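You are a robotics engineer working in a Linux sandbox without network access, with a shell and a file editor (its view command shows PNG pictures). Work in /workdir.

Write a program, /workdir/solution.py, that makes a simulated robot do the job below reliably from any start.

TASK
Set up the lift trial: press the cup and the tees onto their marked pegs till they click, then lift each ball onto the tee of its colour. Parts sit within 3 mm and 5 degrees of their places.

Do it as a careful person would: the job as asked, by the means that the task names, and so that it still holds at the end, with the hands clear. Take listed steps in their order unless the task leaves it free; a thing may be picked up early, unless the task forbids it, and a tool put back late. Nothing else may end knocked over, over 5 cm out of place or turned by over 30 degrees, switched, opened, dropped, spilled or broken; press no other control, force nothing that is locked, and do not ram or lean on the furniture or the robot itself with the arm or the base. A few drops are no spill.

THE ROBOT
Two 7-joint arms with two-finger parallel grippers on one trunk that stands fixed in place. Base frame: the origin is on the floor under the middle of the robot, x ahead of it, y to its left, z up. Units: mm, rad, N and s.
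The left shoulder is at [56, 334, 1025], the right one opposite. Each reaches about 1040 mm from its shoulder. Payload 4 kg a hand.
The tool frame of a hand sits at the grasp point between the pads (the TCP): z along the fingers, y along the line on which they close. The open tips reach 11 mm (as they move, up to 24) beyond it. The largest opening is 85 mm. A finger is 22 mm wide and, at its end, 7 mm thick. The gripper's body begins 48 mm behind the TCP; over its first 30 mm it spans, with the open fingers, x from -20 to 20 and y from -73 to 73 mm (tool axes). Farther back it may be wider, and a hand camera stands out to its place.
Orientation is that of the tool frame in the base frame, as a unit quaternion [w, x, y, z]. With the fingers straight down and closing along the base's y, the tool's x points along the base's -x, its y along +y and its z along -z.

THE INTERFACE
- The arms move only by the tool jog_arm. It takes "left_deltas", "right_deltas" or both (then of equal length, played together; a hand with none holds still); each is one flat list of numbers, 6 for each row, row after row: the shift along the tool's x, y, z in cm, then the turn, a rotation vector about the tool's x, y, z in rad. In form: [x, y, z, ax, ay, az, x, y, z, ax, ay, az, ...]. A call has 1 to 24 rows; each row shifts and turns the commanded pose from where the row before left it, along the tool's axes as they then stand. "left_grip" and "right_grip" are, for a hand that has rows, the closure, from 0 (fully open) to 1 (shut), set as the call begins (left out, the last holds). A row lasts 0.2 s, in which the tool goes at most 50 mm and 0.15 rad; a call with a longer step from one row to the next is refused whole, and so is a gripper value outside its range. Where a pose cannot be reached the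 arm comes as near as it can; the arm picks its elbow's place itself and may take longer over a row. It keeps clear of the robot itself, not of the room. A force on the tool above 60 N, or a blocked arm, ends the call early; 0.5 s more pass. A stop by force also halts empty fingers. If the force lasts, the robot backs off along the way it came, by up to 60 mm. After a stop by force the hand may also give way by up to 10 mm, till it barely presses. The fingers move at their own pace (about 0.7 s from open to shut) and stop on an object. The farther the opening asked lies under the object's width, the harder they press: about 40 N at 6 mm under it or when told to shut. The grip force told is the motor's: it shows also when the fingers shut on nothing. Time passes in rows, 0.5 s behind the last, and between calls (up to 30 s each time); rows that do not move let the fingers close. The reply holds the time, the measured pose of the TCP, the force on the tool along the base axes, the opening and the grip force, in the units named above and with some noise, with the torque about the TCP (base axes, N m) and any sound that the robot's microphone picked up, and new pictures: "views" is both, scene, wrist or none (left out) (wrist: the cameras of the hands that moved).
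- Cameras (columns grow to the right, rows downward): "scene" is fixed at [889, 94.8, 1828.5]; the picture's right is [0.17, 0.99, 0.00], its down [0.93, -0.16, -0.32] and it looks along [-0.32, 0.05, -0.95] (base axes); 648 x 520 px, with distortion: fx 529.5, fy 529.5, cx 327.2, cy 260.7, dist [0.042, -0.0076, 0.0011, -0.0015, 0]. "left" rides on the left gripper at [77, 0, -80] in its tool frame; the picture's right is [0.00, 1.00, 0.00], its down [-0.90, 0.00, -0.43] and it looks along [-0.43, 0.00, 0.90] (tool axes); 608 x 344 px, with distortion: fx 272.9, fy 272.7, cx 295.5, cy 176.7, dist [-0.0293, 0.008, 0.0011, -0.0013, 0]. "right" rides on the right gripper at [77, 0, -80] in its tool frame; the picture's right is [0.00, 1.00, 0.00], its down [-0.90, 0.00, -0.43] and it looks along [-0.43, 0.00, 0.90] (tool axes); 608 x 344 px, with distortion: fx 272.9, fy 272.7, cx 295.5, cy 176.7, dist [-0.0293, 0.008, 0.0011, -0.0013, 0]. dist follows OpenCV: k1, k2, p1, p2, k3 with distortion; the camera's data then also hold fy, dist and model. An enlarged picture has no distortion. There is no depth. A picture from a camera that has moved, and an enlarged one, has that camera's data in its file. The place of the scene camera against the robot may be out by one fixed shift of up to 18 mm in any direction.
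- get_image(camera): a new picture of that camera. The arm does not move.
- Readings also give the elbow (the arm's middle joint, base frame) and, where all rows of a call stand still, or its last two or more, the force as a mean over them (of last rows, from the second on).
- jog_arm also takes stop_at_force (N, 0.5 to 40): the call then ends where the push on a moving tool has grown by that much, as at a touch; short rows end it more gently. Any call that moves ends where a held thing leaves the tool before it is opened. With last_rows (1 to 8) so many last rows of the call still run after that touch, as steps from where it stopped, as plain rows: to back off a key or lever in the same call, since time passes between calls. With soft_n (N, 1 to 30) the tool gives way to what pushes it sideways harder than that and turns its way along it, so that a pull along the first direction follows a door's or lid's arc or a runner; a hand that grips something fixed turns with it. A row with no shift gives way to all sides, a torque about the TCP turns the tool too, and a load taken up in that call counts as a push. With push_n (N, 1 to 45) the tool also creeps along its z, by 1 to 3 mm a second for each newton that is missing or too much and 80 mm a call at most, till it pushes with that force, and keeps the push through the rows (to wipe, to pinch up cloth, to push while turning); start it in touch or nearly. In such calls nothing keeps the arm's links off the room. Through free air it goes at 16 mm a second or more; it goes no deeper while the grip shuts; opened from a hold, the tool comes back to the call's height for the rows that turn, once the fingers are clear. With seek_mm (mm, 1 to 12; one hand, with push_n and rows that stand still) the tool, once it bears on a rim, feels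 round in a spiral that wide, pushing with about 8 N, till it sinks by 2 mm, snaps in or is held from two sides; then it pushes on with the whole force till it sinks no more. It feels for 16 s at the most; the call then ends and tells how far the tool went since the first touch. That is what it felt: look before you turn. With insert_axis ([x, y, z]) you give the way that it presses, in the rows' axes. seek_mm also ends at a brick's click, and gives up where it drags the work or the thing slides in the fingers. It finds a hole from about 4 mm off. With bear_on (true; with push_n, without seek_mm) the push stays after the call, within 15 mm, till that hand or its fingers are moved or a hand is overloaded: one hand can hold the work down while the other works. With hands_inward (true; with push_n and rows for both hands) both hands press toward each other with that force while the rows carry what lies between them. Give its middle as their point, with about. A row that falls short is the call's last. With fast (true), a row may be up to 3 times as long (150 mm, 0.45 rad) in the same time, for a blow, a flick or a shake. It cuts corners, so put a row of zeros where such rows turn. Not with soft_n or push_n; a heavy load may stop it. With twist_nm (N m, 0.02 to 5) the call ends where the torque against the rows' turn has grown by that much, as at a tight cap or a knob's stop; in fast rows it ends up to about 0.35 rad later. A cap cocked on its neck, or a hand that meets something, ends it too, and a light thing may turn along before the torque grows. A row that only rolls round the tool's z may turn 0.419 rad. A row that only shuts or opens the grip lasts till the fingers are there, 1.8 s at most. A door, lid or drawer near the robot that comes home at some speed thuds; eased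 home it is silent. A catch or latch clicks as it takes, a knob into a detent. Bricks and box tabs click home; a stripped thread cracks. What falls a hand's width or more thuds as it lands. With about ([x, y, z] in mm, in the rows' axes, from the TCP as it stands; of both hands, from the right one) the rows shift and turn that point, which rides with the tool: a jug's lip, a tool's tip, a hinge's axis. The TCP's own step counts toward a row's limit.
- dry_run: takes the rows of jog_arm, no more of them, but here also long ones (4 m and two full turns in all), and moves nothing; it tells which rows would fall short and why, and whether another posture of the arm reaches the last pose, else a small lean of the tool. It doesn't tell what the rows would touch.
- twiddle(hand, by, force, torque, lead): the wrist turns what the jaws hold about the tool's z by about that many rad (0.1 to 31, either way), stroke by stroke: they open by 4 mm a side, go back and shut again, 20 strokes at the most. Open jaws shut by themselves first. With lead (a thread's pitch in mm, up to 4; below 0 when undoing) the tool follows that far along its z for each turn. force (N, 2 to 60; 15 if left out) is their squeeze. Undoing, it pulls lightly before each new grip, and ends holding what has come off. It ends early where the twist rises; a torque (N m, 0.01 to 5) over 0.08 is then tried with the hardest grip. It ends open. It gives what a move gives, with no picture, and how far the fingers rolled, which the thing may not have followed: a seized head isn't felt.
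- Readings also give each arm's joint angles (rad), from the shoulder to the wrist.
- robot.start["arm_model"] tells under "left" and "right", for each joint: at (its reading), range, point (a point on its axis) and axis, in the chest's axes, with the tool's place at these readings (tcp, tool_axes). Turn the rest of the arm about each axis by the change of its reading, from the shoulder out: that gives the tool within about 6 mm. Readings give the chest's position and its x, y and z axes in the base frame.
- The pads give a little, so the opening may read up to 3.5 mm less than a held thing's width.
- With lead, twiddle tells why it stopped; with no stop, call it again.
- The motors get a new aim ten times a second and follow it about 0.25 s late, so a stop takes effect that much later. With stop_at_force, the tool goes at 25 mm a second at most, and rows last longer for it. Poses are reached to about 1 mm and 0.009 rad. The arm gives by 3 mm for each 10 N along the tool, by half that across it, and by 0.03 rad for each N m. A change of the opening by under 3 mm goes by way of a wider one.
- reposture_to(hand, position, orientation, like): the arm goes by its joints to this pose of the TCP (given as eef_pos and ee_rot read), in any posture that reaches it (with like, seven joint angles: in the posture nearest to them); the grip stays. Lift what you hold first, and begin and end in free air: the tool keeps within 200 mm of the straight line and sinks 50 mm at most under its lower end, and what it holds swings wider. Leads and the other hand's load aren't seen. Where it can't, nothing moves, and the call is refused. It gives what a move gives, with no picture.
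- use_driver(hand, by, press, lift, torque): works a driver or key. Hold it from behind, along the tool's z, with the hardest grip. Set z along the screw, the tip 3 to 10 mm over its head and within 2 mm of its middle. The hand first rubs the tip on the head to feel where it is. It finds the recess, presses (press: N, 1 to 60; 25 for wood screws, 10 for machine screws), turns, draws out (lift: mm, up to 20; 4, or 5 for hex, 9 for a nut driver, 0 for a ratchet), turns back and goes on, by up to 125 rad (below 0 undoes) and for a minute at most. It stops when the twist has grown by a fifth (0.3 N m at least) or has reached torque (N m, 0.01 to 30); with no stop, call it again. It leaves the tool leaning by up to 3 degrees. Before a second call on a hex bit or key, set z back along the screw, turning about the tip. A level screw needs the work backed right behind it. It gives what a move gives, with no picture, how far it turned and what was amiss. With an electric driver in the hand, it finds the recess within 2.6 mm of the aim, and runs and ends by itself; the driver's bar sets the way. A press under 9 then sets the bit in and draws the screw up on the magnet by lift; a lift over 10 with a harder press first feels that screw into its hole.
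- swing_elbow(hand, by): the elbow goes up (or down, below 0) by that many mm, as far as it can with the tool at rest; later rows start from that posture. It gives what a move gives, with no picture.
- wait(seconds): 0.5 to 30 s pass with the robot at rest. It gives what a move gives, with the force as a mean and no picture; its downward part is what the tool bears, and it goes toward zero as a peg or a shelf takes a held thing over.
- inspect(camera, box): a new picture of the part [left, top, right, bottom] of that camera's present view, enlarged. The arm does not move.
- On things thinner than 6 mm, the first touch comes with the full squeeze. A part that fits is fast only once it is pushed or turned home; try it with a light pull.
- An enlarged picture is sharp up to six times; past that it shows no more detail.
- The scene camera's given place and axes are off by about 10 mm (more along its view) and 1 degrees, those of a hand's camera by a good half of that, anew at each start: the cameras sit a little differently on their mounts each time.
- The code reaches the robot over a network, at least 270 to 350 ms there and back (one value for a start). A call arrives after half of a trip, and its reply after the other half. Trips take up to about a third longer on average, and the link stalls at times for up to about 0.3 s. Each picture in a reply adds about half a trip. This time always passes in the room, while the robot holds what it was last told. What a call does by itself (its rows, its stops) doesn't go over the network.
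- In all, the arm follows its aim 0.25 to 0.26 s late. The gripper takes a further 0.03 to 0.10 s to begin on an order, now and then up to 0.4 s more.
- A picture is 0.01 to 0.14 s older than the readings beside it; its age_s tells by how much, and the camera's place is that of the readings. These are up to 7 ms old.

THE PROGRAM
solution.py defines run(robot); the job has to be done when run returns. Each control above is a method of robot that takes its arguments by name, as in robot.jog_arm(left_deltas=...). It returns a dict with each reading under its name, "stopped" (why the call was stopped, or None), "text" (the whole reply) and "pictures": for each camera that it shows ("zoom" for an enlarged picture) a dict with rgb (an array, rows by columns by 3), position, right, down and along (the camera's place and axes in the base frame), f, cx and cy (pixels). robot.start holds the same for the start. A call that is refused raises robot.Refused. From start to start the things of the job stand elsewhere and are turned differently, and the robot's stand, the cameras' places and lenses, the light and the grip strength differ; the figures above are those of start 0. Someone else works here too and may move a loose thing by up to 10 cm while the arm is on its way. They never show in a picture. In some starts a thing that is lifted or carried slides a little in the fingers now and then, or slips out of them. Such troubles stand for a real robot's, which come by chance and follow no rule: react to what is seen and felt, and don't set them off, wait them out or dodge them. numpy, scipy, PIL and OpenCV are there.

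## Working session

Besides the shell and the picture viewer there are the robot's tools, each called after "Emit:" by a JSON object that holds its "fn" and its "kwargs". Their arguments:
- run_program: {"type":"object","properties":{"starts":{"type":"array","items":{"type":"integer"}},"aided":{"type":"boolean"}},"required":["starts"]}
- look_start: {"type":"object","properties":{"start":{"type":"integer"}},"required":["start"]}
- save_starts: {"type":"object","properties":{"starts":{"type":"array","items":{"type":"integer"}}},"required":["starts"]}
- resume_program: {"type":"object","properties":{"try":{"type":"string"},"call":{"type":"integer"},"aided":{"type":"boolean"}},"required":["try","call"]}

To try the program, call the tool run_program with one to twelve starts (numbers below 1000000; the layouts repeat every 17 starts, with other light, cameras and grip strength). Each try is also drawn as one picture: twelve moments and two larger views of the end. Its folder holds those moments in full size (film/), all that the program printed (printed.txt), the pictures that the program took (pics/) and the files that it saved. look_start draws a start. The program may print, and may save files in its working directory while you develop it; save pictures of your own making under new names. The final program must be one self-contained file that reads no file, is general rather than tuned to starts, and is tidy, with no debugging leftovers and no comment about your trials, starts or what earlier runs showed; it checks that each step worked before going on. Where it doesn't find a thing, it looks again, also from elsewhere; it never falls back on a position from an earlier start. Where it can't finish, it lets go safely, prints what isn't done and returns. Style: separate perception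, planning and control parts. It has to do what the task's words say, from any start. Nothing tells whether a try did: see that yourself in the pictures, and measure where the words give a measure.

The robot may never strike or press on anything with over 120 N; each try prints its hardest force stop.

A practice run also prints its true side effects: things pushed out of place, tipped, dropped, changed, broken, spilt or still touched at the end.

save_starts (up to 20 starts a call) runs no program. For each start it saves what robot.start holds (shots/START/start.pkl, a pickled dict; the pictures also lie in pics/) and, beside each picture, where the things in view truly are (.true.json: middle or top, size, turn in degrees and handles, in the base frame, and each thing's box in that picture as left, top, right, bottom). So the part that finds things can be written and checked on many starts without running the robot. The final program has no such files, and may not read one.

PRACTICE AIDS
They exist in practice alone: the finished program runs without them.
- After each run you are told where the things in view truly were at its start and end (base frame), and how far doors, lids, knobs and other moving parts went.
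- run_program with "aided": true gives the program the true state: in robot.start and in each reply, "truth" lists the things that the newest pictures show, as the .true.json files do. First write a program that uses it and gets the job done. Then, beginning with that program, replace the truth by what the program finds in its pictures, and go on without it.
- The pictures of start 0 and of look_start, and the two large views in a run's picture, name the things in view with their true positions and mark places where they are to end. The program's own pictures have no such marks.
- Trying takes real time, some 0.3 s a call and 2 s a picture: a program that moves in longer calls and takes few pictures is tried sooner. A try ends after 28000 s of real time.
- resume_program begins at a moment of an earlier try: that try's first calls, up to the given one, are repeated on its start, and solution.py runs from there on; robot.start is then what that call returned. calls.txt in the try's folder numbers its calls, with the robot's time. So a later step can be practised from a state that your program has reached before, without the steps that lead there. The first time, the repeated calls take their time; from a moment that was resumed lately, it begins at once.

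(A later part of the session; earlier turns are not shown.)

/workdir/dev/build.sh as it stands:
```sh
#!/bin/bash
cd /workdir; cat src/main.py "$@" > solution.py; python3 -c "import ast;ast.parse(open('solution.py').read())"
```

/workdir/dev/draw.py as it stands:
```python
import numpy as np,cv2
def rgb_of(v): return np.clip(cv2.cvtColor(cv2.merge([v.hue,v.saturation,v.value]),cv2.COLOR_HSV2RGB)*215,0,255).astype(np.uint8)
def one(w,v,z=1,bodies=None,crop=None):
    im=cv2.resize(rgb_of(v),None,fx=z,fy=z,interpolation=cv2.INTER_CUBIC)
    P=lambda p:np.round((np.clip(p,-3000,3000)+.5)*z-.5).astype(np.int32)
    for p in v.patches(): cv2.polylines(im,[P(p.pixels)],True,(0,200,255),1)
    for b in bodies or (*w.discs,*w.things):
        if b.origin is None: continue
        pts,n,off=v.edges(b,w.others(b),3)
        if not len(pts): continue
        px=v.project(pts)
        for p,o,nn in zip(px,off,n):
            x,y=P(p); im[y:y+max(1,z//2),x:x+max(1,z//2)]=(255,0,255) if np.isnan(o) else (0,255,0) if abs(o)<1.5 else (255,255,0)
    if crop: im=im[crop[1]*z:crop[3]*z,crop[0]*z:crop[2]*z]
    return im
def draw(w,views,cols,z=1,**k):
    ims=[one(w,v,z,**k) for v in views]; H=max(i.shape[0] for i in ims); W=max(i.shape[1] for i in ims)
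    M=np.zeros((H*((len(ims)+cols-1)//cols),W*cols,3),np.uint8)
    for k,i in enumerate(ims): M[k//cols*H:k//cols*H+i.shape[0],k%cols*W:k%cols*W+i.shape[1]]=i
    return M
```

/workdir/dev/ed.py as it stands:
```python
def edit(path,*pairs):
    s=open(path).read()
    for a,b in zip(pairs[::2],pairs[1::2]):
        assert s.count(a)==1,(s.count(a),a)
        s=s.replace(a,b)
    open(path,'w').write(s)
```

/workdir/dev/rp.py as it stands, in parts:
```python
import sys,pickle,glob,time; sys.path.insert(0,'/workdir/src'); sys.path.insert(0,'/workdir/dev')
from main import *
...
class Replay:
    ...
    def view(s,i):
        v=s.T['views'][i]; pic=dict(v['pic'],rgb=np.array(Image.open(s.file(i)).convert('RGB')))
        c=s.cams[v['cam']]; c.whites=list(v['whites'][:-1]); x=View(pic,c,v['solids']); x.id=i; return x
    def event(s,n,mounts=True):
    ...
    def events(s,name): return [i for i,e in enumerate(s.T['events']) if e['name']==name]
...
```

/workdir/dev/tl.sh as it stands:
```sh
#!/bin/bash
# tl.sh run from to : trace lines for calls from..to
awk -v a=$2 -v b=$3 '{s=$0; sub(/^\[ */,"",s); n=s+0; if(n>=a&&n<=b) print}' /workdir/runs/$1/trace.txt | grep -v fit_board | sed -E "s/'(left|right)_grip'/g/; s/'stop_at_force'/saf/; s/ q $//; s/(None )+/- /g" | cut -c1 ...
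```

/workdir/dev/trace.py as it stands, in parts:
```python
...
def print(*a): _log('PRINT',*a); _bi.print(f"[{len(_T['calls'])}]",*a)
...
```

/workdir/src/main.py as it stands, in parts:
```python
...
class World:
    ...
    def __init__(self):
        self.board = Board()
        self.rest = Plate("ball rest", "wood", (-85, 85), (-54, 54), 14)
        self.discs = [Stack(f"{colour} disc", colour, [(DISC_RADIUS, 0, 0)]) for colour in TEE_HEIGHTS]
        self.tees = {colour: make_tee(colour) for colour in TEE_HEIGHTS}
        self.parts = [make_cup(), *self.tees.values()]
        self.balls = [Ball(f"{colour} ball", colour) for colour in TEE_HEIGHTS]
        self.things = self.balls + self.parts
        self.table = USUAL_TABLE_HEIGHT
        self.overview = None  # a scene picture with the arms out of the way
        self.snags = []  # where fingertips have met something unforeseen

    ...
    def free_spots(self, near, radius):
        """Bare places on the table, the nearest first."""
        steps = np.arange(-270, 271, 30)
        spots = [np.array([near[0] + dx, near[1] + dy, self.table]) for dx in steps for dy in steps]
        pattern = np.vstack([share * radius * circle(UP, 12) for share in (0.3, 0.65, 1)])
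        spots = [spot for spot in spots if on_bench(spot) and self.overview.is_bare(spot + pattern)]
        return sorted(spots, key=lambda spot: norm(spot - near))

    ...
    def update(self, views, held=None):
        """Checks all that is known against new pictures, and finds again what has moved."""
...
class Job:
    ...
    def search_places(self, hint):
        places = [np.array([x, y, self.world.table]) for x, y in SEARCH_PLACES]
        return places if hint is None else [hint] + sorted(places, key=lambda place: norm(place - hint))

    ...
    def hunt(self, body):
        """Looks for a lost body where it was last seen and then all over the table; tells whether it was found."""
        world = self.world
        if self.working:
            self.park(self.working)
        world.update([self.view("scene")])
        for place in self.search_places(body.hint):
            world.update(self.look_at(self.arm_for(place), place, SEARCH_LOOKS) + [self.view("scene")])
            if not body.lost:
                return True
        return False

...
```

View /workdir/v/b2.png

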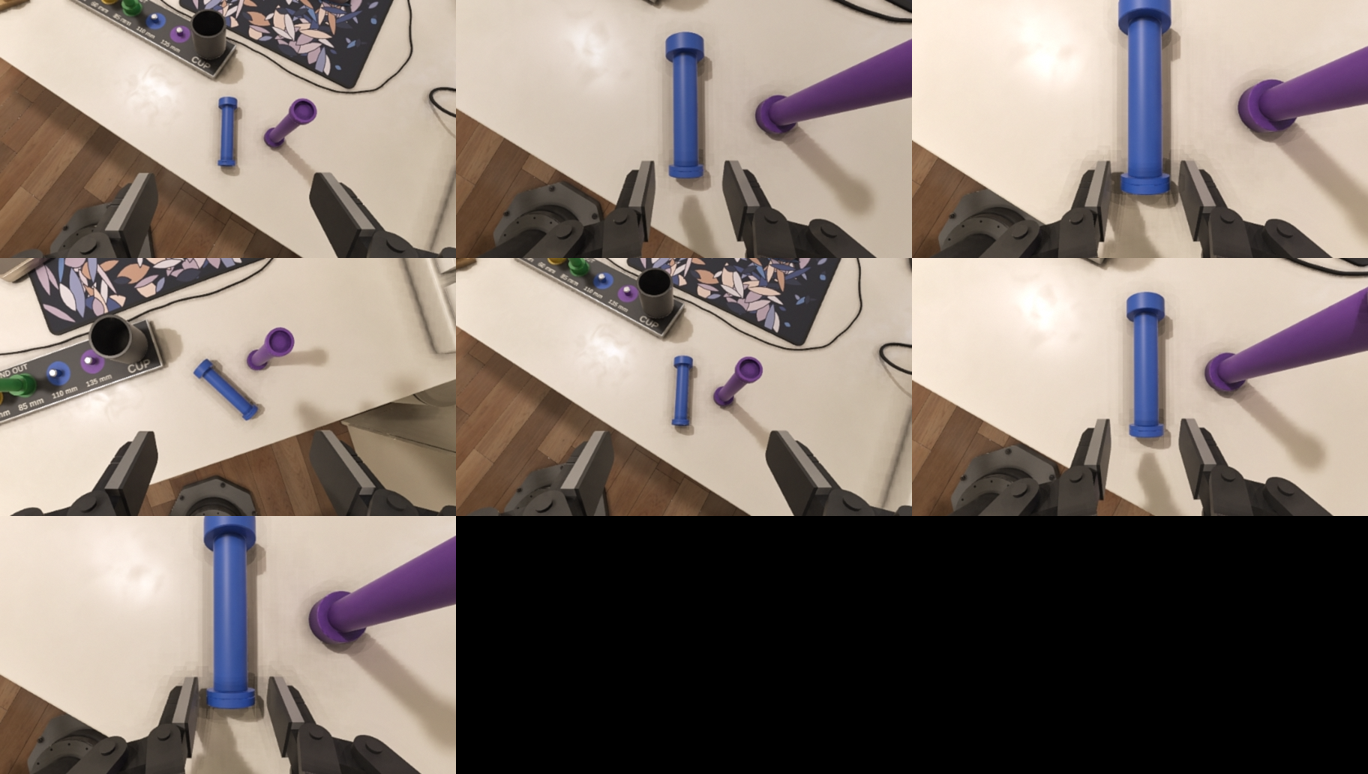

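```bash
cd /workdir; cat > dev/t_spots.py <<'EOF'
from rp import *
for d in sorted(d for p in sys.argv[1:] for d in glob.glob('/workdir/runs/'+p)):
    R=Replay(d); n=R.events('update')[-1]; w,a,k=R.event(n)
    first=R.view(R.T['events'][0]['args'][1][1]); last=a[0][-1]
    out=[]
    for ov in (first,last):
        w.overview=ov
        out.append([[len(w.free_spots(np.array([x,y,730.]),r)) for x,y in((630,-260),(640,-95),(655,70))] for r in (62,75,87.5)])
    print(d.split('/')[-1],out[0],'|',out[1],flush=True)
EOF
dev/py dev/t_spots.py '023*' '030*'
```

```text
023_start170 [[7, 9, 20], [0, 5, 9], [0, 2, 2]] | [[57, 51, 44], [22, 37, 22], [17, 17, 5]]
023_start171 [[29, 17, 16], [18, 8, 6], [12, 3, 6]] | [[61, 49, 38], [26, 31, 10], [21, 14, 9]]
023_start172 [[25, 13, 25], [14, 4, 12], [6, 3, 6]] | [[76, 42, 47], [47, 33, 13], [32, 15, 6]]
023_start173 [[3, 10, 19], [1, 3, 11], [0, 0, 6]] | [[40, 51, 41], [22, 34, 23], [11, 7, 7]]
023_start174 [[19, 12, 26], [5, 3, 10], [5, 1, 4]] | [[59, 42, 48], [27, 34, 9], [25, 16, 5]]
023_start175 [[20, 12, 24], [7, 6, 9], [4, 4, 5]] | [[73, 53, 46], [37, 38, 14], [32, 19, 5]]
023_start176 [[33, 12, 17], [17, 5, 7], [16, 1, 3]] | [[80, 60, 39], [49, 41, 19], [39, 16, 9]]
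023_start177 [[24, 11, 17], [19, 5, 7], [10, 2, 3]] | [[73, 43, 36], [44, 31, 10], [34, 13, 3]]
023_start178 [[30, 16, 12], [16, 9, 9], [12, 2, 4]] | [[68, 49, 36], [35, 34, 12], [28, 18, 3]]
023_start179 [[23, 11, 15], [13, 4, 7], [7, 4, 8]] | [[63, 42, 39], [28, 34, 12], [19, 18, 7]]
023_start180 [[16, 12, 15], [11, 3, 4], [4, 2, 5]] | [[58, 47, 38], [29, 35, 4], [19, 17, 5]]
023_start181 [[21, 9, 21], [10, 6, 11], [6, 1, 8]] | [[71, 45, 48], [39, 41, 11], [32, 16, 8]]
030_start155 [[30, 14, 20], [11, 9, 10], [7, 4, 6]] | [[72, 39, 39], [41, 34, 10], [33, 17, 6]]
030_start182 [[20, 8, 13], [16, 2, 6], [8, 2, 5]] | [[81, 47, 39], [48, 36, 8], [38, 18, 5]]
030_start183 [[31, 12, 21], [26, 7, 11], [18, 4, 6]] | [[81, 54, 44], [57, 39, 22], [41, 18, 5]]
030_start185 [[32, 13, 24], [17, 8, 9], [13, 6, 5]] | [[66, 46, 42], [34, 38, 7], [30, 20, 5]]
030_start186 [[6, 18, 25], [1, 10, 16], [0, 3, 12]] | [[40, 56, 44], [22, 43, 25], [10, 10, 14]]
030_start187 [[18, 10, 19], [6, 3, 10], [2, 4, 4]] | [[64, 50, 43], [31, 37, 18], [26, 18, 5]]
```

```bash
cd /workdir; cat > /tmp/e10.py <<'EOF'
import sys; sys.path.insert(0,'/workdir/dev')
from ed import edit
edit('/workdir/src/main.py',
'''        world.update([self.view("scene")])
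        for place in self.search_places(body.hint):
''','''        world.overview = self.view("scene")
        world.update([world.overview])
        for place in self.search_places(body.hint):
''',
'''        steps = np.arange(-270, 271, 30)
''','''        steps = np.arange(-400, 401, 25)
''',
'''        self.overview = None  # a scene picture with the arms out of the way
''','''        self.overview = None  # the latest scene picture with the arms out of the way
''')
EOF
python3 /tmp/e10.py; time dev/py dev/t_spots.py '023_start173' '030_start186' '023_start170'; dev/build.sh dev/trace.py
```

```text
023_start170 [[10, 25, 34], [6, 12, 19], [2, 7, 7]] | [[84, 92, 86], [58, 70, 57], [28, 31, 22]]
023_start173 [[10, 30, 41], [4, 22, 18], [0, 5, 10]] | [[64, 84, 91], [57, 63, 63], [17, 16, 24]]
030_start186 [[15, 49, 51], [13, 37, 26], [5, 20, 18]] | [[69, 96, 98], [61, 77, 71], [22, 30, 35]]
real	0m13.272s
user	0m12.678s
sys	0m0.247s
```

Emit:
{"fn": "run_program", "kwargs": {"starts": [220,213,222,223,300,301,302,303,304,305,306,307], "aided": true}}

```text
start 220: the program ran to its end; ended at 571 s after 320 calls; force stops 0; side effects: none; picture: runs/032_start220/film.png
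truly, at the start (base frame, mm): trial board middle [745.0, 0.0, 741.0], turned -90.0 degrees; practice ball middle [682.0, 328.0, 764.0], turned 149.0 degrees; practice ball middle [617.0, 332.0, 764.0], turned 149.0 degrees; practice ball middle [712.0, 379.0, 764.0], turned 149.0 degrees; practice ball middle [647.0, 383.0, 764.0], turned 149.0 degrees; practice ball middle [651.0, 276.0, 764.0], turned 149.0 degrees; red tee middle [656.0, 35.0, 748.0], turned -92.0 degrees; yellow tee middle [588.0, 65.0, 760.0], turned -100.0 degrees; green tee middle [571.0, 4.0, 773.0], turned -80.0 degrees; blue tee middle [708.0, -256.0, 785.0], turned -70.0 degrees; purple tee middle [666.0, -329.0, 798.0], turned -58.0 degrees; catch cup middle [596.0, -196.0, 763.0], turned -68.0 degrees; ball rest middle [657.0, 343.0, 738.0], turned -121.0 degrees
truly, at the end (base frame, mm): trial board middle [745.0, 0.0, 741.0], turned -90.0 degrees; practice ball middle [749.0, 150.0, 793.0], turned 74.0 degrees; practice ball middle [749.0, 92.0, 818.0], turned 10.0 degrees; practice ball middle [749.0, 34.0, 843.0], turned 99.0 degrees; practice ball middle [749.0, -24.0, 868.0], turned 97.0 degrees; practice ball middle [749.0, -82.0, 893.0], turned 114.0 degrees; red tee middle [749.0, 150.0, 759.0], turned -168.0 degrees; yellow tee middle [749.0, 92.0, 771.0], turned -26.0 degrees; green tee middle [749.0, 34.0, 784.0], turned -85.0 degrees; blue tee middle [749.0, -24.0, 796.0], turned -79.0 degrees; purple tee middle [749.0, -82.0, 809.0], turned -38.0 degrees; catch cup middle [749.0, -150.0, 774.0], turned -78.0 degrees; ball rest middle [656.0, 343.0, 738.0], turned -121.0 degrees
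truly, parts that move: space bar slides from 0 (shut) to 1 (open) mm: -0 at the start, -0 to -0 on the way, -0 at the end
[131] Setback: the blue tee slipped out of the fingers.
[320] The lift trial is set up.

start 213: the program ran to its end; ended at 764 s after 372 calls; force stops 0; side effects: none; picture: runs/032_start213/film.png
truly, at the start (base frame, mm): trial board middle [740.0, -6.0, 741.0], turned -90.0 degrees; practice ball middle [712.0, 298.0, 764.0], turned -165.0 degrees; practice ball middle [664.0, 254.0, 764.0], turned -165.0 degrees; practice ball middle [697.0, 356.0, 764.0], turned -165.0 degrees; practice ball middle [649.0, 312.0, 764.0], turned -165.0 degrees; practice ball middle [728.0, 240.0, 764.0], turned -165.0 degrees; red tee middle [646.0, 8.0, 748.0], turned -84.0 degrees; yellow tee middle [649.0, 87.0, 760.0], turned -111.0 degrees; green tee middle [643.0, -90.0, 773.0], turned -84.0 degrees; blue tee middle [750.0, -255.0, 785.0], turned -100.0 degrees; purple tee middle [629.0, -187.0, 798.0], turned -108.0 degrees; catch cup middle [622.0, -262.0, 763.0], turned -67.0 degrees; ball rest middle [684.0, 290.0, 738.0], turned -75.0 degrees
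truly, at the end (base frame, mm): trial board middle [740.0, -7.0, 741.0], turned -90.0 degrees; practice ball middle [743.0, 143.0, 793.0], turned 74.0 degrees; practice ball middle [743.0, 85.0, 818.0], turned -148.0 degrees; practice ball middle [743.0, 27.0, 843.0], turned 128.0 degrees; practice ball middle [744.0, -31.0, 868.0], turned 148.0 degrees; practice ball middle [744.0, -89.0, 893.0], turned 160.0 degrees; red tee middle [743.0, 143.0, 759.0], turned -100.0 degrees; yellow tee middle [743.0, 85.0, 771.0], turned -87.0 degrees; green tee middle [743.0, 27.0, 784.0], turned -72.0 degrees; blue tee middle [744.0, -31.0, 796.0], turned -83.0 degrees; purple tee middle [744.0, -89.0, 809.0], turned -103.0 degrees; catch cup middle [744.0, -157.0, 774.0], turned -89.0 degrees; ball rest middle [685.0, 290.0, 738.0], turned -75.0 degrees
truly, parts that move: space bar slides from 0 (shut) to 1 (open) mm: -0 at the start, -0 to -0 on the way, -0 at the end; laptop power button slides from 0 (shut) to 1 (open) mm: -0 at the start, -0 to -0 on the way, -0 at the end
[49] Setback: the cup slipped out of the fingers.
[120] The cup is left for later: it is nowhere to be seen.
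[237] The cup is not home yet.
[372] The lift trial is set up.

start 222: the program ran to its end; ended at 515 s after 281 calls; force stops 0; side effects: none; picture: runs/032_start222/film.png
truly, at the start (base frame, mm): trial board middle [737.0, -14.0, 741.0], turned -92.0 degrees; practice ball middle [682.0, 303.0, 764.0], turned -168.0 degrees; practice ball middle [632.0, 261.0, 764.0], turned -168.0 degrees; practice ball middle [670.0, 362.0, 764.0], turned -168.0 degrees; practice ball middle [619.0, 320.0, 764.0], turned -168.0 degrees; practice ball middle [695.0, 244.0, 764.0], turned -168.0 degrees; red tee middle [652.0, -38.0, 748.0], turned -96.0 degrees; yellow tee middle [641.0, 99.0, 760.0], turned -77.0 degrees; green tee middle [645.0, -141.0, 773.0], turned -88.0 degrees; blue tee middle [757.0, -262.0, 785.0], turned -87.0 degrees; purple tee middle [695.0, -254.0, 798.0], turned -93.0 degrees; catch cup middle [598.0, -216.0, 763.0], turned -100.0 degrees; ball rest middle [654.0, 297.0, 738.0], turned -78.0 degrees
truly, at the end (base frame, mm): trial board middle [737.0, -14.0, 741.0], turned -92.0 degrees; practice ball middle [745.0, 136.0, 793.0], turned -161.0 degrees; practice ball middle [743.0, 78.0, 818.0], turned -151.0 degrees; practice ball middle [742.0, 20.0, 843.0], turned 124.0 degrees; practice ball middle [740.0, -38.0, 868.0], turned 143.0 degrees; practice ball middle [738.0, -96.0, 893.0], turned 158.0 degrees; red tee middle [745.0, 136.0, 759.0], turned -78.0 degrees; yellow tee middle [743.0, 78.0, 771.0], turned -72.0 degrees; green tee middle [742.0, 20.0, 784.0], turned -79.0 degrees; blue tee middle [740.0, -38.0, 796.0], turned -51.0 degrees; purple tee middle [738.0, -96.0, 809.0], turned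 -81.0 degrees; catch cup middle [736.0, -164.0, 774.0], turned -126.0 degrees; ball rest middle [654.0, 296.0, 738.0], turned -78.0 degrees
truly, parts that move: space bar slides from 0 (shut) to 1 (open) mm: -0 at the start, -0 to -0 on the way, -0 at the end; laptop power button slides from 0 (shut) to 1 (open) mm: -0 at the start, -0 to -0 on the way, -0 at the end
[38] Setback: the cup is not seen where it was.
[281] The lift trial is set up.

start 223: the program ran to its end; ended at 498 s after 269 calls; force stops 0; side effects: none; picture: runs/032_start223/film.png
truly, at the start (base frame, mm): trial board middle [733.0, 8.0, 741.0], turned -91.0 degrees; practice ball middle [652.0, 317.0, 764.0], turned 179.0 degrees; practice ball middle [594.0, 289.0, 764.0], turned 179.0 degrees; practice ball middle [654.0, 377.0, 764.0], turned 179.0 degrees; practice ball middle [595.0, 349.0, 764.0], turned 179.0 degrees; practice ball middle [651.0, 257.0, 764.0], turned 179.0 degrees; red tee middle [637.0, -55.0, 748.0], turned -108.0 degrees; yellow tee middle [578.0, 65.0, 760.0], turned -73.0 degrees; green tee middle [570.0, -17.0, 773.0], turned -76.0 degrees; blue tee middle [758.0, -248.0, 785.0], turned -122.0 degrees; purple tee middle [739.0, -355.0, 798.0], turned -106.0 degrees; catch cup middle [590.0, -206.0, 763.0], turned -72.0 degrees; ball rest middle [623.0, 318.0, 738.0], turned -91.0 degrees; usb stick middle [886.0, 275.0, 734.0], turned -110.0 degrees
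truly, at the end (base frame, mm): trial board middle [733.0, 8.0, 741.0], turned -91.0 degrees; practice ball middle [740.0, 158.0, 793.0], turned 72.0 degrees; practice ball middle [739.0, 100.0, 818.0], turned -159.0 degrees; practice ball middle [738.0, 42.0, 843.0], turned 129.0 degrees; practice ball middle [737.0, -16.0, 868.0], turned 129.0 degrees; practice ball middle [736.0, -74.0, 893.0], turned 143.0 degrees; red tee middle [740.0, 158.0, 759.0], turned -147.0 degrees; yellow tee middle [739.0, 100.0, 771.0], turned -88.0 degrees; green tee middle [738.0, 42.0, 784.0], turned -79.0 degrees; blue tee middle [737.0, -16.0, 796.0], turned -106.0 degrees; purple tee middle [736.0, -74.0, 809.0], turned -82.0 degrees; catch cup middle [735.0, -142.0, 774.0], turned -69.0 degrees; ball rest middle [624.0, 316.0, 738.0], turned -92.0 degrees
truly, parts that move: space bar slides from 0 (shut) to 1 (open) mm: -0 at the start, -0 to -0 on the way, -0 at the end
[269] The lift trial is set up.

start 300: the program ran to its end; ended at 454 s after 253 calls; force stops 0; side effects: none; picture: runs/032_start300/film.png
truly, at the start (base frame, mm): trial board middle [731.0, -1.0, 741.0], turned -91.0 degrees; practice ball middle [697.0, 326.0, 764.0], turned 145.0 degrees; practice ball middle [632.0, 334.0, 764.0], turned 145.0 degrees; practice ball middle [731.0, 375.0, 764.0], turned 145.0 degrees; practice ball middle [666.0, 383.0, 764.0], turned 145.0 degrees; practice ball middle [663.0, 276.0, 764.0], turned 145.0 degrees; red tee middle [628.0, 65.0, 748.0], turned -116.0 degrees; yellow tee middle [643.0, 146.0, 760.0], turned -67.0 degrees; green tee middle [653.0, -87.0, 773.0], turned -96.0 degrees; blue tee middle [753.0, -277.0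, 785.0], turned -88.0 degrees; purple tee middle [685.0, -344.0, 798.0], turned -94.0 degrees; catch cup middle [621.0, -234.0, 763.0], turned -89.0 degrees; ball rest middle [673.0, 342.0, 738.0], turned -125.0 degrees
truly, at the end (base frame, mm): trial board middle [731.0, -1.0, 741.0], turned -91.0 degrees; practice ball middle [738.0, 149.0, 793.0], turned 30.0 degrees; practice ball middle [737.0, 91.0, 818.0], turned -5.0 degrees; practice ball middle [736.0, 33.0, 843.0], turned 97.0 degrees; practice ball middle [734.0, -25.0, 868.0], turned 94.0 degrees; practice ball middle [733.0, -83.0, 893.0], turned 110.0 degrees; red tee middle [738.0, 149.0, 759.0], turned -116.0 degrees; yellow tee middle [737.0, 91.0, 771.0], turned -74.0 degrees; green tee middle [736.0, 33.0, 784.0], turned -90.0 degrees; blue tee middle [734.0, -25.0, 796.0], turned -68.0 degrees; purple tee middle [733.0, -83.0, 809.0], turned -73.0 degrees; catch cup middle [731.0, -151.0, 774.0], turned -84.0 degrees; ball rest middle [674.0, 343.0, 738.0], turned -125.0 degrees
truly, parts that move: space bar slides from 0 (shut) to 1 (open) mm: -0 at the start, -0 to -0 on the way, -0 at the end; laptop power button slides from 0 (shut) to 1 (open) mm: -0 at the start, -0 to -0 on the way, -0 at the end
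[253] The lift trial is set up.

start 301: the program ran to its end; ended at 518 s after 288 calls; force stops 0; side effects: none; picture: runs/032_start301/film.png
truly, at the start (base frame, mm): trial board middle [733.0, 14.0, 741.0], turned -88.0 degrees; practice ball middle [688.0, 307.0, 764.0], turned 172.0 degrees; practice ball middle [627.0, 285.0, 764.0], turned 172.0 degrees; practice ball middle [697.0, 366.0, 764.0], turned 172.0 degrees; practice ball middle [635.0, 345.0, 764.0], turned 172.0 degrees; practice ball middle [680.0, 248.0, 764.0], turned 172.0 degrees; red tee middle [642.0, 41.0, 748.0], turned -89.0 degrees; yellow tee middle [625.0, 123.0, 760.0], turned -101.0 degrees; green tee middle [635.0, -111.0, 773.0], turned -111.0 degrees; blue tee middle [754.0, -259.0, 785.0], turned -102.0 degrees; purple tee middle [660.0, -341.0, 798.0], turned -72.0 degrees; catch cup middle [618.0, -227.0, 763.0], turned -68.0 degrees; ball rest middle [660.0, 311.0, 738.0], turned -98.0 degrees; usb stick middle [886.0, 275.0, 734.0], turned -110.0 degrees; table tennis ball middle [885.0, 420.0, 754.0], turned 179.0 degrees; table tennis ball middle [870.0, 485.0, 754.0], turned -15.0 degrees
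truly, at the end (base frame, mm): trial board middle [734.0, 14.0, 741.0], turned -88.0 degrees; practice ball middle [731.0, 164.0, 793.0], turned 73.0 degrees; practice ball middle [734.0, 107.0, 818.0], turned -151.0 degrees; practice ball middle [736.0, 49.0, 843.0], turned 126.0 degrees; practice ball middle [738.0, -9.0, 868.0], turned 126.0 degrees; practice ball middle [741.0, -67.0, 893.0], turned 139.0 degrees; red tee middle [731.0, 164.0, 759.0], turned -86.0 degrees; yellow tee middle [734.0, 107.0, 771.0], turned -107.0 degrees; green tee middle [736.0, 49.0, 784.0], turned -102.0 degrees; blue tee middle [738.0, -9.0, 796.0], turned -82.0 degrees; purple tee middle [741.0, -67.0, 809.0], turned -50.0 degrees; catch cup middle [744.0, -135.0, 774.0], turned -63.0 degrees; ball rest middle [660.0, 311.0, 738.0], turned -98.0 degrees
truly, parts that move: space bar slides from 0 (shut) to 1 (open) mm: -0 at the start, -0 to -0 on the way, -0 at the end; laptop power button slides from 0 (shut) to 1 (open) mm: -0 at the start, -0 to -0 on the way, -0 at the end
[288] The lift trial is set up.

start 302: the program ran to its end; ended at 486 s after 271 calls; force stops 0; side effects: none; picture: runs/032_start302/film.png
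truly, at the start (base frame, mm): trial board middle [741.0, -2.0, 741.0], turned -88.0 degrees; practice ball middle [743.0, 305.0, 764.0], turned 177.0 degrees; practice ball middle [683.0, 278.0, 764.0], turned 177.0 degrees; practice ball middle [746.0, 364.0, 764.0], turned 177.0 degrees; practice ball middle [686.0, 338.0, 764.0], turned 177.0 degrees; practice ball middle [740.0, 245.0, 764.0], turned 177.0 degrees; red tee middle [631.0, -16.0, 748.0], turned -84.0 degrees; yellow tee middle [602.0, 60.0, 760.0], turned -103.0 degrees; green tee middle [637.0, -82.0, 773.0], turned -78.0 degrees; blue tee middle [739.0, -249.0, 785.0], turned -93.0 degrees; purple tee middle [652.0, -275.0, 798.0], turned -91.0 degrees; catch cup middle [630.0, -157.0, 763.0], turned -73.0 degrees; ball rest middle [714.0, 306.0, 738.0], turned -93.0 degrees
truly, at the end (base frame, mm): trial board middle [741.0, -2.0, 741.0], turned -88.0 degrees; practice ball middle [739.0, 148.0, 793.0], turned -166.0 degrees; practice ball middle [741.0, 90.0, 818.0], turned -147.0 degrees; practice ball middle [744.0, 33.0, 843.0], turned 132.0 degrees; practice ball middle [746.0, -25.0, 868.0], turned 128.0 degrees; practice ball middle [749.0, -83.0, 893.0], turned 144.0 degrees; red tee middle [739.0, 148.0, 759.0], turned -18.0 degrees; yellow tee middle [741.0, 90.0, 771.0], turned -106.0 degrees; green tee middle [744.0, 33.0, 784.0], turned -74.0 degrees; blue tee middle [746.0, -25.0, 796.0], turned -76.0 degrees; purple tee middle [749.0, -83.0, 809.0], turned -77.0 degrees; catch cup middle [752.0, -151.0, 774.0], turned -95.0 degrees; ball rest middle [714.0, 305.0, 738.0], turned -93.0 degrees
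truly, parts that move: space bar slides from 0 (shut) to 1 (open) mm: -0 at the start, -0 to -0 on the way, -0 at the end; laptop power button slides from 0 (shut) to 1 (open) mm: -0 at the start, -0 to -0 on the way, -0 at the end
[271] The lift trial is set up.

start 303: the program ran to its end; ended at 519 s after 283 calls; force stops 0; side effects: none; picture: runs/032_start303/film.png
truly, at the start (base frame, mm): trial board middle [741.0, -1.0, 741.0], turned -92.0 degrees; practice ball middle [734.0, 334.0, 764.0], turned -158.0 degrees; practice ball middle [691.0, 285.0, 764.0], turned -158.0 degrees; practice ball middle [712.0, 390.0, 764.0], turned -158.0 degrees; practice ball middle [669.0, 341.0, 764.0], turned -158.0 degrees; practice ball middle [756.0, 279.0, 764.0], turned -158.0 degrees; red tee middle [650.0, 35.0, 748.0], turned -89.0 degrees; yellow tee middle [581.0, 51.0, 760.0], turned -55.0 degrees; green tee middle [614.0, -56.0, 773.0], turned -124.0 degrees; blue tee middle [619.0, -143.0, 785.0], turned -78.0 degrees; purple tee middle [608.0, -313.0, 798.0], turned -106.0 degrees; catch cup middle [605.0, -233.0, 763.0], turned -91.0 degrees; ball rest middle [707.0, 324.0, 738.0], turned -68.0 degrees
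truly, at the end (base frame, mm): trial board middle [741.0, -1.0, 741.0], turned -92.0 degrees; practice ball middle [749.0, 149.0, 793.0], turned -163.0 degrees; practice ball middle [748.0, 91.0, 818.0], turned -154.0 degrees; practice ball middle [746.0, 33.0, 843.0], turned 133.0 degrees; practice ball middle [744.0, -25.0, 868.0], turned 154.0 degrees; practice ball middle [743.0, -83.0, 893.0], turned 165.0 degrees; red tee middle [749.0, 149.0, 759.0], turned -77.0 degrees; yellow tee middle [748.0, 91.0, 771.0], turned -47.0 degrees; green tee middle [746.0, 33.0, 784.0], turned -112.0 degrees; blue tee middle [744.0, -25.0, 796.0], turned -66.0 degrees; purple tee middle [743.0, -83.0, 809.0], turned -89.0 degrees; catch cup middle [741.0, -151.0, 774.0], turned -27.0 degrees; ball rest middle [707.0, 323.0, 738.0], turned -69.0 degrees
truly, parts that move: space bar slides from 0 (shut) to 1 (open) mm: -0 at the start, -0 to -0 on the way, -0 at the end; laptop power button slides from 0 (shut) to 1 (open) mm: -0 at the start, -0 to -0 on the way, -0 at the end
[283] The lift trial is set up.

start 304: the program ran to its end; ended at 453 s after 262 calls; force stops 0; side effects: none; picture: runs/032_start304/film.png
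truly, at the start (base frame, mm): trial board middle [730.0, -17.0, 741.0], turned -89.0 degrees; practice ball middle [768.0, 280.0, 764.0], turned -176.0 degrees; practice ball middle [712.0, 246.0, 764.0], turned -176.0 degrees; practice ball middle [765.0, 340.0, 764.0], turned -176.0 degrees; practice ball middle [709.0, 306.0, 764.0], turned -176.0 degrees; practice ball middle [772.0, 220.0, 764.0], turned -176.0 degrees; red tee middle [625.0, -53.0, 748.0], turned -70.0 degrees; yellow tee middle [616.0, 107.0, 760.0], turned -71.0 degrees; green tee middle [581.0, 19.0, 773.0], turned -88.0 degrees; blue tee middle [708.0, -245.0, 785.0], turned -65.0 degrees; purple tee middle [764.0, -320.0, 798.0], turned -95.0 degrees; catch cup middle [631.0, -268.0, 763.0], turned -115.0 degrees
truly, at the end (base frame, mm): trial board middle [730.0, -17.0, 741.0], turned -89.0 degrees; practice ball middle [732.0, 133.0, 793.0], turned -169.0 degrees; practice ball middle [732.0, 75.0, 818.0], turned -150.0 degrees; practice ball middle [733.0, 17.0, 843.0], turned 128.0 degrees; practice ball middle [734.0, -41.0, 868.0], turned 137.0 degrees; practice ball middle [735.0, -99.0, 893.0], turned 170.0 degrees; red tee middle [732.0, 133.0, 759.0], turned -82.0 degrees; yellow tee middle [732.0, 75.0, 771.0], turned -78.0 degrees; green tee middle [733.0, 17.0, 784.0], turned -94.0 degrees; blue tee middle [734.0, -41.0, 796.0], turned -52.0 degrees; purple tee middle [735.0, -99.0, 809.0], turned -78.0 degrees; catch cup middle [736.0, -166.0, 774.0], turned -158.0 degrees; ball rest middle [740.0, 278.0, 738.0], turned -86.0 degrees
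truly, parts that move: space bar slides from 0 (shut) to 1 (open) mm: -0 at the start, -0 to -0 on the way, -0 at the end; laptop power button slides from 0 (shut) to 1 (open) mm: -0 at the start, -0 to -0 on the way, -0 at the end
[262] The lift trial is set up.

start 305: the program ran to its end; ended at 548 s after 291 calls; force stops 0; side effects: none; picture: runs/032_start305/film.png
truly, at the start (base frame, mm): trial board middle [745.0, 0.0, 741.0], turned -90.0 degrees; practice ball middle [682.0, 328.0, 764.0], turned 149.0 degrees; practice ball middle [617.0, 332.0, 764.0], turned 149.0 degrees; practice ball middle [712.0, 379.0, 764.0], turned 149.0 degrees; practice ball middle [647.0, 383.0, 764.0], turned 149.0 degrees; practice ball middle [651.0, 276.0, 764.0], turned 149.0 degrees; red tee middle [656.0, 35.0, 748.0], turned -92.0 degrees; yellow tee middle [588.0, 65.0, 760.0], turned -100.0 degrees; green tee middle [571.0, 4.0, 773.0], turned -80.0 degrees; blue tee middle [708.0, -256.0, 785.0], turned -70.0 degrees; purple tee middle [666.0, -329.0, 798.0], turned -58.0 degrees; catch cup middle [596.0, -196.0, 763.0], turned -68.0 degrees; ball rest middle [657.0, 343.0, 738.0], turned -121.0 degrees
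truly, at the end (base frame, mm): trial board middle [745.0, 0.0, 741.0], turned -90.0 degrees; practice ball middle [749.0, 150.0, 793.0], turned 73.0 degrees; practice ball middle [749.0, 92.0, 818.0], turned -1.0 degrees; practice ball middle [749.0, 34.0, 843.0], turned 101.0 degrees; practice ball middle [749.0, -24.0, 868.0], turned 97.0 degrees; practice ball middle [749.0, -82.0, 893.0], turned 113.0 degrees; red tee middle [749.0, 150.0, 759.0], turned -168.0 degrees; yellow tee middle [749.0, 92.0, 771.0], turned -23.0 degrees; green tee middle [749.0, 34.0, 784.0], turned -86.0 degrees; blue tee middle [749.0, -24.0, 796.0], turned -74.0 degrees; purple tee middle [749.0, -82.0, 809.0], turned -38.0 degrees; catch cup middle [749.0, -150.0, 774.0], turned -68.0 degrees; ball rest middle [657.0, 342.0, 738.0], turned -121.0 degrees
truly, parts that move: space bar slides from 0 (shut) to 1 (open) mm: -0 at the start, -0 to -0 on the way, -0 at the end; laptop power button slides from 0 (shut) to 1 (open) mm: -0 at the start, -0 to -0 on the way, -0 at the end
[291] The lift trial is set up.

start 306: the program ran to its end; ended at 565 s after 316 calls; force stops 0; side effects: none; picture: runs/032_start306/film.png
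truly, at the start (base frame, mm): trial board middle [743.0, 6.0, 741.0], turned -90.0 degrees; practice ball middle [766.0, 347.0, 764.0], turned -177.0 degrees; practice ball middle [709.0, 313.0, 764.0], turned -177.0 degrees; practice ball middle [762.0, 407.0, 764.0], turned -177.0 degrees; practice ball middle [706.0, 373.0, 764.0], turned -177.0 degrees; practice ball middle [769.0, 287.0, 764.0], turned -177.0 degrees; red tee middle [655.0, 5.0, 748.0], turned -80.0 degrees; yellow tee middle [646.0, 111.0, 760.0], turned -110.0 degrees; green tee middle [591.0, 6.0, 773.0], turned -73.0 degrees; blue tee middle [764.0, -241.0, 785.0], turned -106.0 degrees; purple tee middle [696.0, -318.0, 798.0], turned -60.0 degrees; catch cup middle [602.0, -186.0, 763.0], turned -98.0 degrees
truly, at the end (base frame, mm): trial board middle [743.0, 6.0, 741.0], turned -90.0 degrees; practice ball middle [747.0, 156.0, 793.0], turned -157.0 degrees; practice ball middle [747.0, 98.0, 818.0], turned -154.0 degrees; practice ball middle [747.0, 40.0, 843.0], turned 134.0 degrees; practice ball middle [746.0, -18.0, 868.0], turned 132.0 degrees; practice ball middle [746.0, -76.0, 893.0], turned 151.0 degrees; red tee middle [747.0, 156.0, 759.0], turned -164.0 degrees; yellow tee middle [747.0, 98.0, 771.0], turned -115.0 degrees; green tee middle [747.0, 40.0, 784.0], turned 54.0 degrees; blue tee middle [746.0, -18.0, 796.0], turned -88.0 degrees; purple tee middle [746.0, -76.0, 809.0], turned -40.0 degrees; catch cup middle [746.0, -144.0, 774.0], turned -98.0 degrees; ball rest middle [737.0, 346.0, 738.0], turned -86.0 degrees
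truly, parts that move: space bar slides from 0 (shut) to 1 (open) mm: -0 at the start, -0 to -0 on the way, -0 at the end; laptop power button slides from 0 (shut) to 1 (open) mm: -0 at the start, -0 to -0 on the way, -0 at the end
[99] Setback: the green tee slipped out of the fingers.
[127] Setback: the green tee slipped out of the fingers.
[316] The lift trial is set up.

start 307: the program ran to its end; ended at 519 s after 282 calls; force stops 0; side effects: none; picture: runs/032_start307/film.png
truly, at the start (base frame, mm): trial board middle [737.0, -14.0, 741.0], turned -92.0 degrees; practice ball middle [682.0, 303.0, 764.0], turned -168.0 degrees; practice ball middle [631.0, 262.0, 764.0], turned -168.0 degrees; practice ball middle [669.0, 362.0, 764.0], turned -168.0 degrees; practice ball middle [619.0, 320.0, 764.0], turned -168.0 degrees; practice ball middle [694.0, 244.0, 764.0], turned -168.0 degrees; red tee middle [652.0, -37.0, 748.0], turned -96.0 degrees; yellow tee middle [641.0, 99.0, 760.0], turned -77.0 degrees; green tee middle [645.0, -141.0, 773.0], turned -88.0 degrees; blue tee middle [757.0, -262.0, 785.0], turned -87.0 degrees; purple tee middle [695.0, -254.0, 798.0], turned -93.0 degrees; catch cup middle [598.0, -215.0, 763.0], turned -100.0 degrees; ball rest middle [654.0, 297.0, 738.0], turned -78.0 degrees; usb stick middle [886.0, 275.0, 734.0], turned -110.0 degrees; table tennis ball middle [885.0, 420.0, 754.0], turned 179.0 degrees; table tennis ball middle [870.0, 485.0, 754.0], turned -15.0 degrees
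truly, at the end (base frame, mm): trial board middle [737.0, -14.0, 741.0], turned -92.0 degrees; practice ball middle [745.0, 136.0, 793.0], turned -162.0 degrees; practice ball middle [743.0, 78.0, 818.0], turned -165.0 degrees; practice ball middle [742.0, 20.0, 843.0], turned 125.0 degrees; practice ball middle [740.0, -38.0, 868.0], turned 144.0 degrees; practice ball middle [738.0, -96.0, 893.0], turned 158.0 degrees; red tee middle [745.0, 136.0, 759.0], turned -78.0 degrees; yellow tee middle [743.0, 78.0, 771.0], turned -82.0 degrees; green tee middle [742.0, 20.0, 784.0], turned -79.0 degrees; blue tee middle [740.0, -38.0, 796.0], turned -59.0 degrees; purple tee middle [738.0, -96.0, 809.0], turned -81.0 degrees; catch cup middle [736.0, -164.0, 774.0], turned -128.0 degrees; ball rest middle [653.0, 297.0, 738.0], turned -78.0 degrees
truly, parts that move: space bar slides from 0 (shut) to 1 (open) mm: -0 at the start, -0 to -0 on the way, -0 at the end
[282] The lift trial is set up.
```

```bash
cd /workdir; dev/tl.sh 032_start213 44 66 210; echo ...; dev/tl.sh 032_start213 215 252 210 | cut -c1-210; grep -c "" runs/032_start213/trace.txt; grep "cup:" runs/032_start213/trace.txt | cut -c1-200 | sed -n 4,20p
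```

```text
[ 44 t=119.8] jog right 11 {} [688.7, -230.2, 889.9] gap 55.6 F [0.6, 0.3, 0.5] q [0.6, -0.2, 0.4, -0.3]
[ 46 t=119.8] ev11 refine_held True 0.4s cup:[-0.2, 1.6, -0.1] match 0.97 moved [-1.7, -1.5, -0.2] axis [0.013, 0.001, 1.0]
[ 46 t=119.8] ev12 update - 0.2s  | board 0.98 | 0.89 0.95 0.92 0.90 0.91 0.97 0.96 0.92 0.95 0.89 None
[ 47 t=123.5] jog right 5 {} [742.3, -156.2, 889.2] gap 55.6 F [0.5, 0.4, -1.0]
[ 48 t=127.1] jog right 4 {saf: 8} [741.0, -157.2, 830.7] gap 0.0 F [1.5, 0.5, 1.2] q  heard: snap stopped in row 4 (right hand): the force on the tool changed by as much as was asked; the commanded pose now l
[ 49 t=128.8] jog right 1 {g: 0.19} [741.3, -157.1, 832.3] gap 69.6 F [-0.3, 0.2, -0.5]
[ 49 t=128.8] PRINT Setback: the cup slipped out of the fingers.
[ 50 t=130.0] jog right 2 {} [741.2, -156.0, 881.7] gap 69.6 F [0.9, -0.5, -0.6]
[ 51 t=132.4] ===== cup
[ 52 t=133.6] jog right 2 {} [740.6, -156.5, 957.2] gap 68.9 F [1.1, 0.5, -0.7]
[ 53 t=136.5] jog right 10 {g: 0.0} [498.7, -429.2, 1024.1] gap 85.2 F [-1.1, 0.7, 0.6] q [0.5, -0.4, 0.6, 0.6]
[ 54 t=139.4] reposture_to right [498.5, -429.2, 1023.6] [-0.466, 0.065, -0.133, 2.016, -0.29, 0.578, 0.541]
[ 55 t=139.4] ev14 update - 4.0s  | board 0.97 | 0.89 0.96 0.91 0.91 0.91 ? 0.96 0.93 0.94 0.98 0.96
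[ 57 t=147.4] jog right 10 {g: 0.0} [712.9, -149.2, 961.2] gap 85.2 F [0.1, -0.4, 0.7] q [0.2, 0.1, 0.8, -0.6]
[ 60 t=150.8] jog right 8 {g: 0.0} [680.0, -208.9, 959.2] gap 85.2 F [-0.3, 0.1, 0.0] q [-0.8, 0.1, 0.4, 0.6]
[ 62 t=150.8] ev15 update - 13.6s  | board 0.97 | 0.89 0.95 0.93 0.91 0.90 ? 0.98 0.94 0.92 0.95 0.82
[ 64 t=168.7] jog right 9 {g: 0.0} [670.5, -286.7, 957.3] gap 85.2 F [-0.1, -0.2, 0.0] q [0.2, 0.2, 0.7, -0.6]
...
[215 t=488.0] jog right 2 {} [742.8, -89.2, 926.5] gap 41.2 F [-0.2, 0.0, 0.6]
[217 t=489.5] jog right 1 {} [742.3, -88.5, 959.5] gap 41.2 F [-0.1, -0.1, -0.5]
[218 t=491.4] jog right 5 {g: 0.0} [679.6, -70.3, 959.2] gap 85.2 F [0.7, 0.5, -0.8]
[221 t=494.4] jog right 6 {g: 0.0} [585.5, -49.4, 958.5] gap 85.2 F [0.7, -0.3, -0.4] q [0.2, -0.6, -0.4, 0.2]
[223 t=498.0] jog right 11 {g: 0.0} [500.8, -434.0, 1026.4] gap 85.2 F [-1.0, 0.0, -0.6] q [0.6, -0.4, 0.6, 0.6]
[224 t=501.2] reposture_to right [500.8, -434.1, 1026.1] [-0.485, 0.07, -0.143, 2.002, -0.284, 0.588, 0.543]
[225 t=501.2] ev59 update - 0.5s  | board 0.87 | 0.84 0.95 0.85 0.94 0.87 0.67 0.91 0.88 0.91 0.93 0.93
[225 t=501.2] ===== cup
[227 t=508.1] jog right 13 {g: 0.19} [742.7, -156.3, 852.2] gap 69.2 F [-0.3, 0.4, 0.1] q [-0.3, -0.0, 0.4, 0.5]
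[229 t=508.1] ev60 update - 0.3s  | board 0.91 | 0.89 0.96 0.91 0.91 0.91 0.68 - 0.95 0.90 0.89 0.91
[229 t=508.1] ev61 refine True 0.1s cup:[-0.6, 0.6, 1.1] match 1.00 moved [-1.1, 1.1, 0.0]
[230 t=511.0] jog right 2 {} [742.0, -156.9, 850.2] gap 69.2 F [-0.8, -0.3, 0.2]
[231 t=513.9] jog right 2 {saf: 8} [742.3, -158.8, 800.6] gap 69.2 F [-0.1, -0.1, 0.2]
[232 t=515.1] jog right 2 {} [742.1, -157.7, 800.8] gap 69.2 F [0.6, 0.1, 0.3]
[233 t=515.1] ev62 update - 0.2s  | board 0.93 | - 0.98 - 0.98 0.87
[233 t=515.1] ev63 refine True 0.1s cup:[-0.6, 0.8, 0.9] match 1.00 moved [0.0, 0.2, -0.2]
[234 t=517.7] jog right 1 {g: 1.0} [742.3, -158.1, 801.3] gap 54.7 F [1.8, -2.1, 2.1]
[235 t=535.2] jog right 4 {'push_n': 14, 'seek_mm': 4} [742.1, -158.3, 801.2] gap 54.7 F [10.7, 5.0, 4.5] q  the right tool went since the first touch: [-0.2, -0.2, 0.0]
[236 t=536.5] jog right 4 {saf: 3} [741.6, -158.3, 801.1] gap 54.7 F [-0.2, 0.4, 0.2] q  heard: pop stopped in row 3 (right hand): the force on the tool changed by as much as was asked; the commanded pose now l
[237 t=538.2] jog right 4 {saf: 3} [741.9, -158.7, 808.2] gap 54.7 F [-0.5, 0.6, -0.7]
[237 t=538.2] PRINT The cup is not home yet.
[238 t=539.5] jog right 1 {saf: 8} [742.0, -157.9, 816.6] gap 54.7 F [-0.2, -0.4, -0.4]
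[240 t=543.2] jog right 11 {} [663.6, -210.0, 841.3] gap 54.7 F [-0.1, 0.3, -1.1] q [-0.4, -0.0, 0.3, 0.6]
[242 t=543.2] ev64 refine_held True 0.3s cup:[-0.2, 0.8, 0.7] match 0.97 moved [-0.2, -1.1, 0.1] axis [0.001, -0.001, 1.0]
[242 t=543.2] ev65 update - 0.2s  | board 0.94 | 0.90 0.95 0.91 0.90 0.91 0.97 - 0.91 0.95 0.93 0.94
[243 t=546.9] jog right 5 {} [741.0, -160.2, 841.6] gap 54.7 F [-0.8, -0.3, 0.1]
[244 t=548.8] jog right 2 {saf: 8} [743.5, -158.4, 814.6] gap 54.7 F [-0.4, -0.4, -0.1]
[245 t=550.0] jog right 2 {} [742.5, -157.6, 816.7] gap 54.7 F [0.1, 0.1, -1.0]
[246 t=551.3] jog right 2 {} [742.2, -158.9, 817.1] gap 54.7 F [0.5, -0.3, -0.1]
[247 t=552.5] jog right 2 {} [741.6, -158.7, 816.3] gap 54.7 F [0.1, 0.9, -1.0]
[248 t=555.9] jog right 4 {'push_n': 22, 'seek_mm': 9} [742.0, -158.3, 801.3] gap 54.7 F [-0.7, 0.4, 1.4] q  the right tool went since the first touch: [-0.3, 0.0, -0.8] heard: snap stopped in row 4 (right hand
[249 t=557.1] jog right 1 {g: 0.19} [742.0, -158.3, 801.2] gap 68.8 F [0.0, 1.0, 0.6]
[250 t=558.5] jog right 2 {} [742.8, -158.2, 853.3] gap 68.8 F [-0.6, -0.3, 0.1]
[250 t=558.5] ===== red ball
[251 t=561.5] jog right 3 {} [742.9, -157.5, 957.0] gap 68.8 F [0.8, -0.3, -0.8]
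[252 t=564.4] jog right 10 {g: 0.0} [500.1, -434.8, 1022.5] gap 84.7 F [-1.2, 0.0, -0.1] q [-0.2, -0.3, 0.6, 0.6]
334
[ 46 t=119.8] ev11 refine_held True 0.4s cup:[-0.2, 1.6, -0.1] match 0.97 moved [-1.7, -1.5, -0.2] axis [0.013, 0.001, 1.0]
[171 t=412.4] ev43 update None 1.0s cup:[0.4, -0.5, 1.1] | board 0.96 | 0.92 None 0.91 None 0.84 0.93 0.84 0.94 1.00 0.98 0.97
[229 t=508.1] ev61 refine True 0.1s cup:[-0.6, 0.6, 1.1] match 1.00 moved [-1.1, 1.1, 0.0]
[233 t=515.1] ev63 refine True 0.1s cup:[-0.6, 0.8, 0.9] match 1.00 moved [0.0, 0.2, -0.2]
[242 t=543.2] ev64 refine_held True 0.3s cup:[-0.2, 0.8, 0.7] match 0.97 moved [-0.2, -1.1, 0.1] axis [0.001, -0.001, 1.0]
```

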